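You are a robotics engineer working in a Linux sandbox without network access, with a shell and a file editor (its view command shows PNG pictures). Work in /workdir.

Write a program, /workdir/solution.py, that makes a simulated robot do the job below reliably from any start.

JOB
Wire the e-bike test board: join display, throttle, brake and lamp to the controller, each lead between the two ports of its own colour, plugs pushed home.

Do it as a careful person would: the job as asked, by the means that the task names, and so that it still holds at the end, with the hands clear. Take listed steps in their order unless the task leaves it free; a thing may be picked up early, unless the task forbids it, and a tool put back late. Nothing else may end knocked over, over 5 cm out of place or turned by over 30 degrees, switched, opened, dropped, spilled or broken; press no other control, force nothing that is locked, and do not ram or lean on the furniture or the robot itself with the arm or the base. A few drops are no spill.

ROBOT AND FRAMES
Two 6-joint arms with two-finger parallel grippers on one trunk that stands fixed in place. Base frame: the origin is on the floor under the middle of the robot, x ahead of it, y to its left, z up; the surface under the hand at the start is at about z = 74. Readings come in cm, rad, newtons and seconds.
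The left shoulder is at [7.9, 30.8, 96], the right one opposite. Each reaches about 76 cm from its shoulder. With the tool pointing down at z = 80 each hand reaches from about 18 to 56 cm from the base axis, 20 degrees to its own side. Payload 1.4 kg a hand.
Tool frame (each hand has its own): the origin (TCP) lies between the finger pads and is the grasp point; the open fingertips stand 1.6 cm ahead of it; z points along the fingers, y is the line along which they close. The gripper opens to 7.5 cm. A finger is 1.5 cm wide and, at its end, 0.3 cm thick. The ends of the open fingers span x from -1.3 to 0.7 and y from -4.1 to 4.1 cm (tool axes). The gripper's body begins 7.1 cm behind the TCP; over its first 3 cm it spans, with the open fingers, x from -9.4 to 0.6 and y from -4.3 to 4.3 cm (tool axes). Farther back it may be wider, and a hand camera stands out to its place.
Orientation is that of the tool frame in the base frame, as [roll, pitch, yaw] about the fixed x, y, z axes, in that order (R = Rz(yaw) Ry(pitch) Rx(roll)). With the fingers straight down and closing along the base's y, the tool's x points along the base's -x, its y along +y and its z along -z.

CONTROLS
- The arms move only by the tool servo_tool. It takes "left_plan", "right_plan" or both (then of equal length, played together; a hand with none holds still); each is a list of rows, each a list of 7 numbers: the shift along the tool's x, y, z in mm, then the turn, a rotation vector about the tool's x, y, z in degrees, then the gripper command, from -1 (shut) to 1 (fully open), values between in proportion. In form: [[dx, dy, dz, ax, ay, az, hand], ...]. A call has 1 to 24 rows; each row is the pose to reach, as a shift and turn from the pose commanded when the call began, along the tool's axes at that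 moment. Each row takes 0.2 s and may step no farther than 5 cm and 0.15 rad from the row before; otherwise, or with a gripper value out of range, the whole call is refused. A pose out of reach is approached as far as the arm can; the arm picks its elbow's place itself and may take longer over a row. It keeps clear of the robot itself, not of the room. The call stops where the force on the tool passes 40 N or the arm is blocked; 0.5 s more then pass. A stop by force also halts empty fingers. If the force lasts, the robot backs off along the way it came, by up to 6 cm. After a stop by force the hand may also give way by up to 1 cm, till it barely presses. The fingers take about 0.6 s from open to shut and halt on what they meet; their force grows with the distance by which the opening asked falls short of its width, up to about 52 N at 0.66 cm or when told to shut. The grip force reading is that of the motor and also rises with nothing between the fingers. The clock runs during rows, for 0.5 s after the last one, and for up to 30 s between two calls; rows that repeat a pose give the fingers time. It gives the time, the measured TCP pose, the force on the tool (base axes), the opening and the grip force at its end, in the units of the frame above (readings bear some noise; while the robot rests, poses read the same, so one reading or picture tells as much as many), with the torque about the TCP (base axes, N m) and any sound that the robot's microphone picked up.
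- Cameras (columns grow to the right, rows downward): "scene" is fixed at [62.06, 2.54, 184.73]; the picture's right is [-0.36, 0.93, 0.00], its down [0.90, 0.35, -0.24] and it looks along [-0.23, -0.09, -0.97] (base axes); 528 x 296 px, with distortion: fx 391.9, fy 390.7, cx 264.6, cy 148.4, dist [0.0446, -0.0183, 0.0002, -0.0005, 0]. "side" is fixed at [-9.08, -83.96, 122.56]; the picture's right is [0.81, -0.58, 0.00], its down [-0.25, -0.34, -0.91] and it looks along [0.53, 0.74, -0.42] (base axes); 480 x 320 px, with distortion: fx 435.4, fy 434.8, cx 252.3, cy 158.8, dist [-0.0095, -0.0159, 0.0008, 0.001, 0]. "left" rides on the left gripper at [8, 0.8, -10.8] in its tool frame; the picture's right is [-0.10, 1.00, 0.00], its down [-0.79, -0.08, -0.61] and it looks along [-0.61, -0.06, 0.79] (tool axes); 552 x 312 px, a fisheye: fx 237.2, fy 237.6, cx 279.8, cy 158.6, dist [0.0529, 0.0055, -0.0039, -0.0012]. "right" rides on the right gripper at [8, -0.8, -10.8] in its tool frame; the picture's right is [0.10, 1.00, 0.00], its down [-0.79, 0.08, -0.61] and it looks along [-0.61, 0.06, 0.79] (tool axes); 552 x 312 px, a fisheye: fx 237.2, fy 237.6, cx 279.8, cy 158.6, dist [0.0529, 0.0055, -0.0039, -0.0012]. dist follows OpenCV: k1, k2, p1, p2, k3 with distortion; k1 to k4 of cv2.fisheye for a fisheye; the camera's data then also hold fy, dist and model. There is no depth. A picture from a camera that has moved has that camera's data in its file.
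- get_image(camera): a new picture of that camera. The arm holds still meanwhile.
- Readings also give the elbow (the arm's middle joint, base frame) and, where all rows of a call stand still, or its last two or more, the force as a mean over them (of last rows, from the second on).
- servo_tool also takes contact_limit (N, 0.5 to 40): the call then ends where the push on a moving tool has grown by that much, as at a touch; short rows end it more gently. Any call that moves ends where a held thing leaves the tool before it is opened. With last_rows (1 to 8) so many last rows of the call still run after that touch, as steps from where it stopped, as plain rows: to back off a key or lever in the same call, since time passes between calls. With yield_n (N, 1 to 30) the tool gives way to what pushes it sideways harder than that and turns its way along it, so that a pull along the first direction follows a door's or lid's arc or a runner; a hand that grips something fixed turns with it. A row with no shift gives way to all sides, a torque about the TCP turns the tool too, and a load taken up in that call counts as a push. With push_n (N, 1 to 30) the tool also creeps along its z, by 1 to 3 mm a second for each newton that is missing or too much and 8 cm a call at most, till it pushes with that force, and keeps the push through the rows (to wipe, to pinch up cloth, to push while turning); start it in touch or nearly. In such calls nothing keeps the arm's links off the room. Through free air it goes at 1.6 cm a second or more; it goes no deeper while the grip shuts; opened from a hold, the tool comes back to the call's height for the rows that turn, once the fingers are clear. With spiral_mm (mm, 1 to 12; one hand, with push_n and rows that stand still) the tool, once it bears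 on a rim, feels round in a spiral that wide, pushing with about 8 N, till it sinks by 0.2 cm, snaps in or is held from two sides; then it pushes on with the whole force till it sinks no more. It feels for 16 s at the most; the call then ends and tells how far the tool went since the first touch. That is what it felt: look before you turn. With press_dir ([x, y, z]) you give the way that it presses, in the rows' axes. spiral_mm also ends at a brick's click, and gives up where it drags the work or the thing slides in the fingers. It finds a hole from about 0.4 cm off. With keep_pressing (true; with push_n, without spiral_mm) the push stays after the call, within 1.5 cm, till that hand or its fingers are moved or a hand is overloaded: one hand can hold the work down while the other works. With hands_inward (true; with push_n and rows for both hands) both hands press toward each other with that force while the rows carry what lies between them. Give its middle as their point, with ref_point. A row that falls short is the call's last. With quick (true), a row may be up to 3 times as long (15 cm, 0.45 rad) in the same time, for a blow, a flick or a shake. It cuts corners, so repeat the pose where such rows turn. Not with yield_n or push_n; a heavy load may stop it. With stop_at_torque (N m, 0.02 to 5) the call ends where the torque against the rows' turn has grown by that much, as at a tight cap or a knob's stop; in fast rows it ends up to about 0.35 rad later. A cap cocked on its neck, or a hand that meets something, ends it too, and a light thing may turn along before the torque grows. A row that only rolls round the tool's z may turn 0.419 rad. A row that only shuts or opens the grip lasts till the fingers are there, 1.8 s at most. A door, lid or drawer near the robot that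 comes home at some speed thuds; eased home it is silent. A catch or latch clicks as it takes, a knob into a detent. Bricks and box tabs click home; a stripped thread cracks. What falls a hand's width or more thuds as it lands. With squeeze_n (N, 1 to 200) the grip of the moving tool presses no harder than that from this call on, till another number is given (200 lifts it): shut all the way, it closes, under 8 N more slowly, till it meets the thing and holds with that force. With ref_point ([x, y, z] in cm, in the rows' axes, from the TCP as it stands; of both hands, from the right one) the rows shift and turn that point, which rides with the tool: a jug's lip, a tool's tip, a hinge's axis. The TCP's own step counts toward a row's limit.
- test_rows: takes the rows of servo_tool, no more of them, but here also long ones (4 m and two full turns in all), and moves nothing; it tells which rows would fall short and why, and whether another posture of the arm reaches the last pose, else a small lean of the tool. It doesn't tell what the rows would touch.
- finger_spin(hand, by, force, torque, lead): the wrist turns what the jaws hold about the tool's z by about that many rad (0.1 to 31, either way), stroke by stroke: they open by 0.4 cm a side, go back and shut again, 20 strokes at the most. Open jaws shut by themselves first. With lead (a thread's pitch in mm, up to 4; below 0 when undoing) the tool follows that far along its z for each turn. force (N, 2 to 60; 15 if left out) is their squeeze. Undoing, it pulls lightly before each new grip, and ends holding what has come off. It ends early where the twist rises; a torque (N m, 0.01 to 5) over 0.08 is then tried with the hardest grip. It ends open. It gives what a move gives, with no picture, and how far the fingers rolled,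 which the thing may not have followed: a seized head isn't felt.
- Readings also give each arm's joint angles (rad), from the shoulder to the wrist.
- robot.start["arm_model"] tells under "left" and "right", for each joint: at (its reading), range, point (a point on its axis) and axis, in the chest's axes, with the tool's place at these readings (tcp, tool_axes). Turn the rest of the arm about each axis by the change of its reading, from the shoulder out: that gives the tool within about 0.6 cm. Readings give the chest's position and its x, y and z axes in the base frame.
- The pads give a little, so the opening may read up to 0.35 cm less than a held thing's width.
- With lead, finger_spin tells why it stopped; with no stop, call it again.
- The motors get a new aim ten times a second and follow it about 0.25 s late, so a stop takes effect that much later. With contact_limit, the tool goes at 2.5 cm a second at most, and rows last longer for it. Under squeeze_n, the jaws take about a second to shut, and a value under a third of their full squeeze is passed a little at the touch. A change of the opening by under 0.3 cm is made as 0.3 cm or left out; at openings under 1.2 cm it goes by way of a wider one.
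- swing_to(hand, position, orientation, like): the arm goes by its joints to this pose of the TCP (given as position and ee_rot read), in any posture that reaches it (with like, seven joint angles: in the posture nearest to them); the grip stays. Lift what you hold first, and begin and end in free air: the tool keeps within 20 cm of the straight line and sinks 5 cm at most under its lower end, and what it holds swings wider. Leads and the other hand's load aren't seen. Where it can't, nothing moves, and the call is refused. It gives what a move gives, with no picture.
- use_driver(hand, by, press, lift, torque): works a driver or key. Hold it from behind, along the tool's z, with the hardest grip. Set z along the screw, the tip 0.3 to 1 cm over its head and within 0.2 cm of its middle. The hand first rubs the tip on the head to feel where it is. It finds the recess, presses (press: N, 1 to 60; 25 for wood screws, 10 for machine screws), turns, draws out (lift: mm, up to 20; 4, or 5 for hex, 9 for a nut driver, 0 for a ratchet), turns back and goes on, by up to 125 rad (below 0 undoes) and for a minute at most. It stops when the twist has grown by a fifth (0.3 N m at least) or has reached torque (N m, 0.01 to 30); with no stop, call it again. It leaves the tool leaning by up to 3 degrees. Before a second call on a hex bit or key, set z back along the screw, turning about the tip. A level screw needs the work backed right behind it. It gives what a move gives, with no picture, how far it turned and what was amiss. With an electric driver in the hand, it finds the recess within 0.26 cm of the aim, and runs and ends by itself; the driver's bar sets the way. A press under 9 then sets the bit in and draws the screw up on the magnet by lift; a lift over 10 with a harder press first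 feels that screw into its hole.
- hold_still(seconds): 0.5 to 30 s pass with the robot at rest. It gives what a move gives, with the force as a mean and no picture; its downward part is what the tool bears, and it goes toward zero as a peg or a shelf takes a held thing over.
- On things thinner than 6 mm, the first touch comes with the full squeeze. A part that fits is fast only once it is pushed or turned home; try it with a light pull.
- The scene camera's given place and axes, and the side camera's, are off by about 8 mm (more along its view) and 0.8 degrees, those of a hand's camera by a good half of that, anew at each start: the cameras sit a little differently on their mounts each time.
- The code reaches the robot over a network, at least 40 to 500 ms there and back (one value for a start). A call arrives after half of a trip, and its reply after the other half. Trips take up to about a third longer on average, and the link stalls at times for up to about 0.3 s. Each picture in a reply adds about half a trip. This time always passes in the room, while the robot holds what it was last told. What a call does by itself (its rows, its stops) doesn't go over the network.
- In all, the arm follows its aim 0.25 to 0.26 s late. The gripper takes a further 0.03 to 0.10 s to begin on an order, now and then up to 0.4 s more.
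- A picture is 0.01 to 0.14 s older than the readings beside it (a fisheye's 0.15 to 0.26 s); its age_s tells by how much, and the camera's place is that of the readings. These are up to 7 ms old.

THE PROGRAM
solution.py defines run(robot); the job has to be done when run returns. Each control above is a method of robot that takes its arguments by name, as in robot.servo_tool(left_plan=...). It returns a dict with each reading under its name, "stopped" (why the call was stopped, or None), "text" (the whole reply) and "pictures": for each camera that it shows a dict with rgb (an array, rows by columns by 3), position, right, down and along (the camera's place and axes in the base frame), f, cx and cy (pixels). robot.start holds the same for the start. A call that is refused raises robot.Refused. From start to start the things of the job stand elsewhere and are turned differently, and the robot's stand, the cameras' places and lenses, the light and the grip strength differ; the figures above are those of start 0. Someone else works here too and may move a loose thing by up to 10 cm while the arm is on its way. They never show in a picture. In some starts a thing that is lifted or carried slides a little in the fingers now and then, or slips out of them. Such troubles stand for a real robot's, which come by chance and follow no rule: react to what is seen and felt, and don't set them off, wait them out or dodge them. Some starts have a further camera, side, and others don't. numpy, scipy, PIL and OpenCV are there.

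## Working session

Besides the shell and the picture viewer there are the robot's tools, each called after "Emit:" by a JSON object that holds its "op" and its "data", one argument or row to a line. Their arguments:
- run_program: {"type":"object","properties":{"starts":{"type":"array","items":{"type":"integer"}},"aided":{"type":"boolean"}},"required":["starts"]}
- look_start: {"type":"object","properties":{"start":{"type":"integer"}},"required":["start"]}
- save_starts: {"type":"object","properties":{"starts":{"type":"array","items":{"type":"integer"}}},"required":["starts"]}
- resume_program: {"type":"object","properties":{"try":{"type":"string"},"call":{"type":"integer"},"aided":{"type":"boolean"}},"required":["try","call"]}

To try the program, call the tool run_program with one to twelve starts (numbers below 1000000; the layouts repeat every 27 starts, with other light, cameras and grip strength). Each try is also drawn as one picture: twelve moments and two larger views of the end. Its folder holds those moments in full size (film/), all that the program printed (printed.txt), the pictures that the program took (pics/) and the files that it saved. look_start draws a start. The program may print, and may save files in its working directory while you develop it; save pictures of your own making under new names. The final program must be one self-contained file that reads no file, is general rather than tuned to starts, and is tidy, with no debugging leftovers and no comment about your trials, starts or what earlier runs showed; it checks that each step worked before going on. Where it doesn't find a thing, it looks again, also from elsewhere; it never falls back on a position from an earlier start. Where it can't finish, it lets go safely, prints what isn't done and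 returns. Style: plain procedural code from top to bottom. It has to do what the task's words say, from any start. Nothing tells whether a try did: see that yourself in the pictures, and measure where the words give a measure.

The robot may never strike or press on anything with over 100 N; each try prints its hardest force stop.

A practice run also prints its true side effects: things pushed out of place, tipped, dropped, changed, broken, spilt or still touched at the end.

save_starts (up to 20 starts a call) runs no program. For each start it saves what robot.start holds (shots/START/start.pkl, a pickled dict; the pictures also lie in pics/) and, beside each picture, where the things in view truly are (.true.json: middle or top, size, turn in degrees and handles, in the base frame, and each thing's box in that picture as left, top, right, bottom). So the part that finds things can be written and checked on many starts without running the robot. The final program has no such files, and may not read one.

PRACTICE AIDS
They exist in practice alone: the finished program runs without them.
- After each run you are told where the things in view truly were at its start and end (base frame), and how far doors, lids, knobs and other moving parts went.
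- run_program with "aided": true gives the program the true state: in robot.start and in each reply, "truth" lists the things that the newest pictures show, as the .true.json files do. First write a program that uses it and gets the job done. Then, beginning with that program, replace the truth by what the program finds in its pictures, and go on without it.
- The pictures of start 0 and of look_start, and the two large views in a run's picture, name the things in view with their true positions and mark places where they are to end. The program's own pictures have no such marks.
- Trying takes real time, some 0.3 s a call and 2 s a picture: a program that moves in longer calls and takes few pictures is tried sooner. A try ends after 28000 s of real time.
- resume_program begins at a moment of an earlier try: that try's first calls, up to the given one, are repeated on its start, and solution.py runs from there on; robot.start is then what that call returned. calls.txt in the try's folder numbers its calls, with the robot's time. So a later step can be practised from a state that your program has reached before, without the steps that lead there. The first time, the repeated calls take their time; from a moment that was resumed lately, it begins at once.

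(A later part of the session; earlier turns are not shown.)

Emit:
{"op": "run_program", "data": {
  "starts": [0,3,14,20],
  "aided": true
}}

```text
start 0: the program ran to its end; ended at 758 s after 437 calls; force stops 0; side effects: none; picture: runs/026_start0/film.png
truly, at the start (base frame, cm): green lead middle [43.8, 20.1, 75.5]; green plug middle [47.3, 30.4, 75.9], turned -1.0 degrees; green plug middle [40.8, 30.6, 75.9], turned -1.0 degrees; yellow lead middle [43.2, -2.3, 75.5]; yellow plug middle [46.7, 8.0, 75.9], turned -1.0 degrees; yellow plug middle [40.2, 8.1, 75.9], turned -1.0 degrees; red lead middle [42.8, -18.3, 75.5]; red plug middle [45.8, -28.8, 75.9], turned 179.0 degrees; red plug middle [39.3, -28.6, 75.9], turned 179.0 degrees; blue lead middle [42.3, -40.8, 75.5]; blue plug middle [45.2, -51.3, 75.9], turned 179.0 degrees; blue plug middle [38.7, -51.1, 75.9], turned 179.0 degrees; e-bike test board middle [42.3, -10.3, 81.9], turned -91.0 degrees
truly, at the end (base frame, cm): green lead middle [44.0, 12.2, 79.0]; green plug middle [49.3, 0.6, 78.2], turned -92.0 degrees; green plug middle [49.9, 24.0, 78.2], turned 91.0 degrees; yellow lead middle [40.8, 2.6, 76.9]; yellow plug middle [49.2, -6.7, 78.2], turned -94.0 degrees; yellow plug middle [49.6, 12.0, 78.2], turned -91.0 degrees; red lead middle [41.0, -22.2, 77.6]; red plug middle [49.0, -14.2, 78.2], turned -91.0 degrees; red plug middle [48.5, -33.0, 78.2], turned 88.0 degrees; blue lead middle [42.1, -32.9, 77.1]; blue plug middle [48.8, -21.6, 78.2], turned -92.0 degrees; blue plug middle [48.2, -45.0, 78.2], turned -92.0 degrees; e-bike test board middle [42.2, -10.3, 81.9], turned -91.0 degrees; carton leaflet middle [73.9, 13.0, 87.3], turned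 -90.0 degrees; derailleur leaflet middle [73.9, -33.0, 87.3], turned -90.0 degrees
done [4, 5, 7, 6, 3, 1, 2, 0]

start 3: the program ran to its end; ended at 743 s after 516 calls; force stops 1, the hardest at 40 N; side effects: none; picture: runs/026_start3/film.png
truly, at the start (base frame, cm): green lead middle [46.2, 25.0, 75.5]; green plug middle [49.5, 35.4, 75.9], turned 0.0 degrees; green plug middle [43.0, 35.4, 75.9], turned 0.0 degrees; yellow lead middle [46.1, 2.5, 75.5]; yellow plug middle [49.4, 12.9, 75.9], turned 0.0 degrees; yellow plug middle [42.9, 12.9, 75.9], turned 0.0 degrees; red lead middle [46.1, -13.5, 75.5]; red plug middle [49.2, -23.9, 75.9], turned 180.0 degrees; red plug middle [42.7, -23.8, 75.9], turned 180.0 degrees; blue lead middle [46.0, -35.9, 75.5]; blue plug middle [49.1, -46.4, 75.9], turned 180.0 degrees; blue plug middle [42.6, -46.3, 75.9], turned 180.0 degrees; e-bike test board middle [45.3, -5.5, 81.9], turned -90.0 degrees; derailleur leaflet middle [73.9, -28.0, 87.3], turned -90.0 degrees; carton leaflet middle [73.9, 18.0, 87.3], turned -90.0 degrees
truly, at the end (base frame, cm): green lead middle [47.1, 17.2, 77.8]; green plug middle [52.1, 5.6, 78.2], turned -91.0 degrees; green plug middle [52.3, 29.0, 78.2], turned 93.0 degrees; yellow lead middle [43.7, 7.0, 76.9]; yellow plug middle [52.2, -1.7, 78.2], turned -92.0 degrees; yellow plug middle [52.3, 17.0, 78.2], turned -89.0 degrees; red lead middle [44.0, -17.2, 77.5]; red plug middle [52.1, -9.2, 78.2], turned -90.0 degrees; red plug middle [52.0, -28.0, 78.2], turned 89.0 degrees; blue lead middle [45.8, -28.1, 77.2]; blue plug middle [52.1, -16.6, 78.2], turned -90.0 degrees; blue plug middle [52.0, -40.0, 78.2], turned -91.0 degrees; carton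 leaflet middle [73.9, 18.0, 87.3], turned -90.0 degrees; e-bike test board middle [45.3, -5.5, 81.9], turned -90.0 degrees; derailleur leaflet middle [73.9, -28.0, 87.3], turned -90.0 degrees
done [4, 5, 7, 6, 3, 1, 2, 0]

start 14: the program ran to its end; ended at 705 s after 484 calls; force stops 0; side effects: none; picture: runs/026_start14/film.png
truly, at the start (base frame, cm): green lead middle [43.9, 35.4, 75.5]; green plug middle [47.2, 45.8, 75.9], turned 0.0 degrees; green plug middle [40.7, 45.9, 75.9], turned 0.0 degrees; yellow lead middle [43.9, 13.0, 75.5]; yellow plug middle [47.2, 23.3, 75.9], turned 0.0 degrees; yellow plug middle [40.7, 23.4, 75.9], turned 0.0 degrees; red lead middle [43.9, -3.0, 75.5]; red plug middle [47.1, -13.4, 75.9], turned 180.0 degrees; red plug middle [40.6, -13.4, 75.9], turned 180.0 degrees; blue lead middle [43.9, -25.5, 75.5]; blue plug middle [47.1, -35.9, 75.9], turned 180.0 degrees; blue plug middle [40.6, -35.9, 75.9], turned 180.0 degrees; e-bike test board middle [43.1, 5.0, 81.9], turned -90.0 degrees; carton leaflet middle [73.9, 28.0, 87.3], turned -90.0 degrees
truly, at the end (base frame, cm): green lead middle [43.7, 27.0, 77.3]; green plug middle [49.9, 16.1, 78.2], turned -91.0 degrees; green plug middle [50.0, 39.4, 78.2], turned 91.0 degrees; yellow lead middle [40.7, 17.8, 77.0]; yellow plug middle [50.0, 8.7, 78.2], turned -91.0 degrees; yellow plug middle [50.0, 27.4, 78.2], turned -89.0 degrees; red lead middle [42.1, -7.0, 77.6]; red plug middle [49.9, 1.2, 78.2], turned -89.0 degrees; red plug middle [49.9, -17.5, 78.2], turned 89.0 degrees; blue lead middle [43.6, -17.7, 77.1]; blue plug middle [49.9, -6.1, 78.2], turned -90.0 degrees; blue plug middle [49.9, -29.6, 78.2], turned -89.0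 degrees; e-bike test board middle [43.1, 5.0, 81.9], turned -90.0 degrees; carton leaflet middle [73.9, 28.0, 87.3], turned -90.0 degrees; derailleur leaflet middle [73.9, -18.0, 87.3], turned -90.0 degrees
done [4, 5, 7, 6, 3, 1, 2, 0]

start 20: the program ran to its end; ended at 580 s after 427 calls; force stops 0; side effects: none; picture: runs/026_start20/film.png
truly, at the start (base frame, cm): green lead middle [38.8, 30.2, 75.5]; green plug middle [41.9, 40.6, 75.9], turned 1.0 degrees; green plug middle [35.4, 40.5, 75.9], turned 1.0 degrees; yellow lead middle [39.1, 7.7, 75.5]; yellow plug middle [42.3, 18.1, 75.9], turned 1.0 degrees; yellow plug middle [35.8, 18.1, 75.9], turned 1.0 degrees; red lead middle [39.4, -8.3, 75.5]; red plug middle [42.8, -18.6, 75.9], turned -179.0 degrees; red plug middle [36.3, -18.7, 75.9], turned -179.0 degrees; blue lead middle [39.7, -30.7, 75.5]; blue plug middle [43.1, -41.1, 75.9], turned -179.0 degrees; blue plug middle [36.6, -41.2, 75.9], turned -179.0 degrees; e-bike test board middle [38.5, -0.3, 81.9], turned -89.0 degrees; carton leaflet middle [68.9, 23.0, 87.3], turned -90.0 degrees; derailleur leaflet middle [68.9, -23.0, 87.3], turned -90.0 degrees
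truly, at the end (base frame, cm): green lead middle [36.9, 21.8, 77.4]; green plug middle [45.2, 11.0, 78.2], turned -90.0 degrees; green plug middle [44.9, 34.3, 78.2], turned 93.0 degrees; yellow lead middle [36.4, 12.3, 76.9]; yellow plug middle [45.3, 3.6, 78.2], turned -91.0 degrees; yellow plug middle [45.0, 22.3, 78.2], turned -88.0 degrees; red lead middle [37.2, -12.1, 77.5]; red plug middle [45.4, -3.9, 78.2], turned -89.0 degrees; red plug middle [45.7, -22.6, 78.2], turned 90.0 degrees; blue lead middle [39.5, -23.0, 77.3]; blue plug middle [45.5, -11.3, 78.2], turned -89.0 degrees; blue plug middle [45.9, -34.7, 78.2], turned -89.0 degrees; e-bike test board middle [38.5, -0.3, 81.9], turned -89.0 degrees; derailleur leaflet middle [68.9, -23.0, 87.3], turned -90.0 degrees; carton leaflet middle [68.9, 23.0, 87.3], turned -90.0 degrees
done [4, 5, 7, 6, 3, 1, 2, 0]
```

```bash
cd /workdir; ls; ls dev; ls runs | tail -20; wc -l dev/p1_core.py dev/p2_vision.py dev/p3_job.py dev/t_run.py; cat dev/b.sh dev/n.sh
```

```text
__pycache__
dev
pics
runs
shots
solution.py
start0
v
_a.py
b.sh
ba.pkl
ba.py
blob.py
e2.py
ed.py
ev.py
f.sh
fitviews.py
j.py
kin.py
masks.py
model.py
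mont.py
n.sh
p1_core.py
p1_old.txt
p2_old.txt
p2_vision.py
p3_exp.py
p3_job.py
p3_old.txt
reach.py
reach2.py
replay.py
show.py
showv.py
t_block.py
t_guard.py
t_head.py
t_pulse.py
t_run.py
tips.py
tips2.py
tri.py
vis.py
013_start12
014_start12
015_start12
016_start12
017_start12
018_start12
018_start3
019_start3
020_start12
021_start12
022_start12
023_start12
024_start12
025_start0
025_start3
025_start7
026_start0
026_start14
026_start20
026_start3
  305 dev/p1_core.py
  471 dev/p2_vision.py
  560 dev/p3_job.py
   32 dev/t_run.py
 1368 total
# usage: b.sh [options-dict] [checkpoint]
cd /workdir/dev; cat p1_core.py p2_vision.py p3_job.py t_run.py > ../solution.py
echo "OPTIONS = dict($1)" >> ../solution.py
if [ -n "$2" ]; then echo "RESUME = '$(base64 -w0 /workdir/$2)'" >> ../solution.py; else echo "RESUME = None" >> ../solution.py; fi
python3 -m py_compile ../solution.py
# usage: n.sh [run] [extra filter]
R=${1:-$(ls -d /workdir/runs/* | tail -1)}
grep -v "cand\|  fit\|locate\|  pin \|  held \|grip tilt\|] push \|tips\|] board\|${2:-zzzz}" $R/notes.txt | sed 's/np.float64//g; s/array//g; s/  */ /g' | cut -c1-190
```

```bash
cd /workdir; cat dev/p1_core.py; cat dev/t_run.py
```

```text
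"""Wire the e-bike test board: every lead goes between the two ports of its own colour.

The hand cameras do all the measuring.  The coloured ports are the landmarks from which each arm learns
where its hand truly is; plugs are found by fitting their outline.  Lengths are in cm, angles in rad unless
a name says otherwise.  Most poses are in the board frame: origin in the middle of the board's top, x toward
the ports, y to the left, z up.
"""
import cv2
import numpy as np
from scipy.ndimage import map_coordinates
from scipy.spatial import cKDTree
from scipy.spatial.transform import Rotation

X, Y, Z = np.eye(3)

# ---- the board and its parts
BOARD_TOP = 75.2
BOARD_HALF = np.array([16.5, 45.0])
BOARD_THICKNESS = 1.2
FACE_X, BOX_TOP = 8.55, 6.0                 # the boxes that carry the ports
PARTS_X, PARTS_TOP = 11.2, 14.6             # the parts that stand on them
PORT_RADIUS = 1.3
PORT_COLOURS = ["blue", "red", "blue", "red", "yellow", "green", "yellow", "green"]
PORTS = np.array([[FACE_X, y, 3.0] for y in (-34.6, -22.6, -11.13, -3.71, 3.71, 11.13, 22.6, 34.6)])
LEADS = {"display": (5, 7), "throttle": (4, 6), "brake": (3, 1), "lamp": (2, 0)}    # controller's port, own port
# The throttle's first plug goes in before the display's lead is laid across it.
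PORT_ORDER = {"left": (4, 5, 7, 6), "right": (3, 1, 2, 0)}
FLUSH = 0.2                                 # a plug that is home is seen to stand out by less than this
LEAD_SPAN = 29.0                            # farthest that a lead's two ends are taken apart

# ---- a plug, along its axis from the middle of its coloured body
BODY_HALF = 1.6
BODY_RADII = [0.75, 0.72, 0.65, 0.64, 0.66, 0.72, 0.75]
PLUG_RADIUS = 0.75
PIN_END = 2.6
SLEEVE_END = -2.6

# ---- the robot
JOINTS = [0, 1, 3, 4, 5, 6]
STIFFNESS = np.array([80.0, 80.0, 80.0, 10.0, 10.0, 10.0])      # N m per rad
FRICTION_LAG = np.radians([[0.55, 1.1, 0.55, 1.1, 0.85, 0.8], [-0.55, -1.25, -1.0, -1.05, -0.8, -0.85]])
FULL_GAP = 7.5
FINGERTIP = np.array([0.0, 0.0, 1.6])
BEAM_X, BEAM_TOP = 19.0, 86.0               # the robot's own body, in the base frame, with a margin
PLUG_TILT = 43                              # degrees; a steeper hand would meet the boxes when plugging in
GRIP_BACK = 0.3                             # fingertips this far behind the middle of a plug
PLUG_GAP = (1.1, 1.55)                      # opening that reads as one plug and nothing else

# Errors that each arm learns: board x, y, z, turn; joint zeros; hand shift and turn; a passing shift and turn.
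BOARD, ZEROS, OFFSET, PASSING = slice(0, 4), slice(4, 10), slice(10, 16), slice(16, 22)
SPREAD = np.r_[20, 20, 0.4, 0.3, [0.015] * 3, [0.025] * 3, [0.4] * 3, [0.015] * 3, [0.1] * 3, [0.005] * 3]

# First and last hue in degrees, least saturation, least saturation times value.
COLOUR_RANGES = {"red": (-28, 14, 0.45, 35), "yellow": (36, 64, 0.42, 45),
                 "green": (78, 175, 0.35, 22), "blue": (205, 255, 0.35, 32)}
CHROMA = {"red": (1, -0.5, -0.5), "yellow": (0.5, 0.5, -1), "green": (-0.7, 1, -0.3), "blue": (-0.6, -0.4, 1)}
ANGLES = np.linspace(0, 2 * np.pi, 32, endpoint=False)
RING = np.stack([0 * ANGLES, np.cos(ANGLES), np.sin(ANGLES)], 1)
#dev{
import pickle, time
np.set_printoptions(precision=2, suppress=True, linewidth=200)
DEV = dict(log=[], n=0, truth=None, file=None, t=0)
def note(*a):
    if DEV['file'] is None: DEV['file'] = open('notes.txt', 'w')
    print('[%d %.0f]' % (DEV['n'], DEV['t']), *a, file=DEV['file'], flush=True)
def record(kind, arm, r, **k):
    DEV['n'] += 1
    DEV['t'] = r.get('time_s', DEV['t'])
    if r.get('truth'): DEV['truth'] = r['truth']
    extra = [l for l in r.get('text', '').split('\n') if l.strip() and not l.startswith(('left_', 'right_', 'chest', 'time_s', 'left joints allow', 'right joints allow', 'stops so far'))]
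    if extra and kind != 'pic': note('TEXT', extra)
    DEV['log'].append(dict(kind=kind, n=DEV['n'], hand=arm['name'], r={a: b for a, b in r.items() if a != 'pictures'}, **k))
def checkpoint(arm, plugged):
    arms = {a['name']: {k: v for k, v in a.items() if k not in ('robot', 'other')} for a in (arm, arm['other'])}
    pickle.dump((arms, list(plugged), DEV['n'], DEV.get('B')), open('ckpt_%d.pkl' % DEV['n'], 'wb'))
def truth_plugs(arm, colour):
    tr = DEV['truth']
    if not tr: return ''
    tr = tr['things'] if isinstance(tr, dict) else tr
    if 'B' not in DEV: return ''
    B, RB = DEV['B']
    return 'TRUE ' + ' '.join(str(RB.T @ (np.array(t['centre']) - B)) + '%s/%s' % (t.get('yaw'), t.get('tilt')) for t in tr if t['name'] == colour + ' plug')
#dev}


# ======================================================================== geometry

def unit(v):
    return v / np.linalg.norm(v, axis=-1, keepdims=True)


def turn(vector):
    """Rotation matrix of a rotation vector."""
    return cv2.Rodrigues(np.asarray(vector, float))[0]


def turn_vector(matrix):
    return Rotation.from_matrix(matrix).as_rotvec()


def attitude(heading_deg, tilt_deg):
    """Hand facing a heading, its fingers tilted forward from straight down."""
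    return turn(Z * np.radians(heading_deg)) @ turn(-Y * np.radians(tilt_deg)) @ np.diag([-1.0, 1.0, -1.0])


def heading_of(axis):
    return np.degrees(np.arctan2(axis[1], axis[0]))


def along(heading_deg):
    return turn(Z * np.radians(heading_deg)) @ X


def across(axis):
    """Two unit vectors square to an axis and to each other."""
    first = unit(np.cross(Y if abs(axis[1]) < 0.8 else X, axis))
    return first, np.cross(axis, first)


def refine(residuals, size, prior, rounds=6):
    """Robust Gauss-Newton from zero.  Residuals are in standard deviations; prior is an information matrix."""
    x = np.zeros(size)
    for _ in range(rounds):
        r = residuals(x)
        slopes = np.stack([(residuals(x + 1e-4 * step) - r) / 1e-4 for step in np.eye(size)], 1)
        weights = 1 / (1 + (r / max(1.0, 2 * np.median(np.abs(r)))) ** 2)
        information = slopes.T @ (slopes * weights[:, None]) + prior
        x = x - np.linalg.solve(information, slopes.T @ (weights * r) + prior @ x)
    return x, information, residuals(x)


# ======================================================================== arms

def new_arm(robot, name):
    model = robot.start["arm_model"][name]
    chest = np.array(robot.start["chest position"])
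    arm = {
        "robot": robot, "name": name, "side": 1 if name == "left" else -1,
        "zero": np.array(model["at"])[JOINTS], "limits": np.array(model["range"])[JOINTS].T,
        "points": np.array(model["point"])[JOINTS] + chest, "axes": unit(np.array(model["axis"])[JOINTS]),
        "tcp": model["tcp"] + chest, "tool": Rotation.from_matrix(np.array(model["tool_axes"]).T).as_matrix(),
        "joints": np.array(model["at"])[JOINTS], "aim": np.array(model["at"])[JOINTS],
        "lag": FRICTION_LAG.copy(), "opening": FULL_GAP, "gap": FULL_GAP, "snapped": False, "adrift": True, "rest": None,
        "errors": np.zeros(22), "covariance": np.diag(SPREAD ** 2), "last_look": np.array(model["at"])[JOINTS],
    }
    picture = robot.start["pictures"][name]
    place, axes, _ = chain(arm, arm["joints"])
    camera_axes = Rotation.from_matrix(np.array([picture["right"], picture["down"], picture["along"]]).T)
    arm["camera_place"] = axes.T @ (picture["position"] - place)
    arm["camera_axes"] = axes.T @ camera_axes.as_matrix()
    return arm


def chain(arm, joints):
    """TCP place, tool axes and Jacobian in the base frame, for an arm without errors."""
    axes, shift, points, pivots = np.eye(3), np.zeros(3), [], []
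    for point, pivot, angle in zip(arm["points"], arm["axes"], joints - arm["zero"]):
        points.append(axes @ point + shift)
        pivots.append(axes @ pivot)
        step = turn(pivot * angle)
        shift = shift + axes @ (point - step @ point)
        axes = axes @ step
    place, pivots = axes @ arm["tcp"] + shift, np.array(pivots)
    return place, axes @ arm["tool"], np.vstack([np.cross(pivots, place - np.array(points)).T, pivots.T])


def hand_pose(arm, joints=None, errors=None):
    """True place and axes of the hand in the board frame."""
    joints = arm["joints"] if joints is None else joints
    errors = arm["errors"] if errors is None else errors
    place, axes, _ = chain(arm, joints + errors[ZEROS])
    offset, board = errors[OFFSET] + errors[PASSING], turn(Z * errors[3])
    return board.T @ (place + axes @ offset[:3] - errors[:3]), board.T @ axes @ turn(offset[3:])


def from_base(arm, place, axes):
    """A pose of the base frame in the board frame."""
    board = turn(Z * arm["errors"][3])
    return board.T @ (place - arm["errors"][:3]), board.T @ axes


def to_base(arm, points):
    return points @ turn(Z * arm["errors"][3]).T + arm["errors"][:3]


def joints_for(arm, place, axes, joints):
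    """Joint readings that bring the hand nearest to a pose in the board frame, and what is left over."""
    errors = arm["errors"]
    offset, board = errors[OFFSET] + errors[PASSING], turn(Z * errors[3])
    axes = board @ axes @ turn(-offset[3:])
    place = board @ place + errors[:3] - axes @ offset[:3]
    scale = np.array([1, 1, 1, 20, 20, 20.0])
    low, high = arm["limits"][0] + 0.03, arm["limits"][1] - 0.03
    low[2] = 0.3
    for _ in range(30):
        reached, turned, jacobian = chain(arm, joints + errors[ZEROS])
        miss = np.r_[place - reached, turn_vector(axes @ turned.T)] * scale
        if np.linalg.norm(miss) < 0.003:
            break
        jacobian = jacobian * scale[:, None]
        step = np.linalg.solve(jacobian.T @ jacobian + 0.5 * np.eye(6), jacobian.T @ miss)
        joints = np.clip(joints + step * min(1, 0.3 / np.abs(step).max()), low, high)
    return joints, np.linalg.norm(miss)


def apart(arm, joints, other):
    """Distance and angle between the hand's poses at two sets of joint angles."""
    (place, axes, _), (other_place, other_axes, _) = chain(arm, joints), chain(arm, other)
    return np.linalg.norm(other_place - place), np.linalg.norm(turn_vector(axes.T @ other_axes))


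def send(arm, aims):
    """Play a list of joint aims as servo rows.  Returns whether all of them were played."""
    poses = [arm["aim"]]
    for aim in aims:
        parts, last = 1, poses[-1]
        while True:
            steps = [last + (aim - last) * k / parts for k in range(parts + 1)]
            if all(np.all(np.array(apart(arm, *pair)) < [4.6, 0.14]) for pair in zip(steps, steps[1:])):
                break
            parts += 1
        poses += steps[1:]
    name, grip = arm["name"], float(np.clip(2 * arm["opening"] / FULL_GAP - 1, -1, 1))
    for first in range(1, len(poses), 24):
        start, start_axes, _ = chain(arm, arm["aim"])
        rows = []
        for aim in poses[first:first + 24]:
            place, axes, _ = chain(arm, aim)
            row = np.r_[start_axes.T @ (place - start) * 10, np.degrees(turn_vector(start_axes.T @ axes)), grip]
            rows.append(row.tolist())
        reply = arm["robot"].servo_tool(**{name + "_plan": rows})
        take_readings(arm, reply)
        record('move', arm, reply, aim=aim)  #dev
        arm["adrift"] |= bool(reply["stopped"]) or "out of reach" in reply["text"]
        arm["aim"] = arm["joints"].copy() if reply["stopped"] else aim
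        if reply["stopped"]:
            return False
    return True


def swing(arm, joints):
    """Go by the joints through free air.  After this the aim is known exactly again."""
    place, axes, _ = chain(arm, joints)
    try:
        reply = arm["robot"].swing_to(hand=arm["name"], position=place.tolist(), like=np.insert(joints, 2, 0).tolist(),
                                      orientation=Rotation.from_matrix(axes).as_euler("xyz").tolist())
    except arm["robot"].Refused:
        note('swing refused')  #dev
        return
    take_readings(arm, reply)
    record('swing', arm, reply, aim=joints)  #dev
    arm["adrift"] = bool(reply["stopped"])
    arm["aim"] = arm["joints"].copy() if reply["stopped"] else joints


def take_readings(arm, reply):
    arm["force"] = np.array(reply[arm["name"] + "_force"])
    arm["snapped"] |= "snap" in reply["text"]
    arm["joints"] = np.array(reply[arm["name"] + "_joint angles"])[JOINTS]
    arm["gap"] = reply[arm["name"] + "_finger_gap"]


def move(arm, *poses, step=3.0, learn=True):
    """Go through poses (place, axes) in straight lines.

    Friction makes every joint stop short of its aim, so each is aimed ahead by its lag in the way that it
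    turns.  At the end the aims go back to the middle of that play, where nothing creeps.
    """
    joints, aims, way = arm["joints"], [], np.zeros(6)
    place, axes = hand_pose(arm)
    for next_place, next_axes in poses:
        rotation = turn_vector(next_axes @ axes.T)
        parts = int(max(np.linalg.norm(next_place - place) / step, np.linalg.norm(rotation) / 0.1)) + 1
        for share in np.arange(1, parts + 1) / parts:
            target, _ = joints_for(arm, place + (next_place - place) * share, turn(rotation * share) @ axes, joints)
            way = np.where(np.abs(target - joints) > 0.0012, np.sign(target - joints), way)
            joints = target
            aims.append(joints + np.where(way == 0, arm["lag"].mean(0), np.where(way > 0, *arm["lag"])))
        place, axes = next_place, next_axes
    if not send(arm, aims + [aims[-1]] * 2 + [joints + arm["lag"].mean(0)]):
        return False
    miss = np.linalg.norm(hand_pose(arm)[0] - place)
    if learn and miss < 1 and not arm["adrift"]:
        short = np.clip(joints - arm["joints"], -0.01, 0.01)
        arm["lag"] += 0.5 * short * np.array([way > 0, way < 0])
    if miss >= 2: note('FELL SHORT', arm['name'], hand_pose(arm)[0], place)  #dev
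    return miss < 2


def set_opening(arm, opening):
    arm["opening"] = opening
    return send(arm, [arm["aim"]] * 4)


def spring(arm, joints, force, point):
    """How far to aim past some joint angles so that a point of the hand bears on the work with a force."""
    _, axes, jacobian = chain(arm, joints)
    force = turn(Z * arm["errors"][3]) @ force
    return jacobian.T @ np.r_[force, np.cross(axes @ point, force)] / 100 / STIFFNESS


def bearable(arm, joints, offset):
    """The share of an aim's offset that the arm keeps up without counting as blocked."""
    distance, angle = apart(arm, joints, joints + offset)
    return min(1, 17 / distance, 0.58 / angle)


def logged(f):
    def g(view, *a):
        out = f(view, *a)
        DEV['log'].append(dict(kind='fn', n=DEV['n'], name=f.__name__, args=a, out=out, pose={k: view[k] for k in ('hand', 'place', 'axes')}, truth=DEV['truth'], r={}))
        return out
    return g
held_plug, lying_plug, lying_plugs, plug_standoff, port_is_taken = map(logged, (held_plug, lying_plug, lying_plugs, plug_standoff, port_is_taken))


def run(robot):
    tr = robot.start.get('truth')
    left, right = [dict(robot=robot, rest=None) if RESUME else new_arm(robot, name) for name in ('left', 'right')]
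    left['other'], right['other'] = right, left
    plugged = []
    DEV.update(OPTIONS)
    if RESUME:
        import base64
        arms, plugged, DEV['n'], DEV['B'] = pickle.loads(base64.b64decode(RESUME))
        if DEV['B'] is None: del DEV['B']
        left.update(arms['left']); right.update(arms['right'])
    elif tr:
        tr = tr['things'] if isinstance(tr, dict) else tr
        pl = np.array([t['centre'] for t in tr if 'plug' in t['name']])
        if len(pl) == 8:
            d = pl[pl[:, 1] > pl[:, 1].mean()].mean(0) - pl[pl[:, 1] < pl[:, 1].mean()].mean(0); RB = turn(Z * np.arctan2(-d[0], d[1]))
            DEV['B'] = (pl.mean(0) * [1, 1, 0] - RB @ [.75, 0, -75.2], RB); note(DEV['B'][0])
    try:
        if RESUME or get_ready(left, right): wire_board(left, right, plugged)
        else: print('no board')
    finally: pickle.dump(({a['name']: {k: v for k, v in a.items() if k not in ('robot', 'other')} for a in (left, right)}, DEV['log'], DEV.get('B')), open('log.pkl', 'wb'))
```

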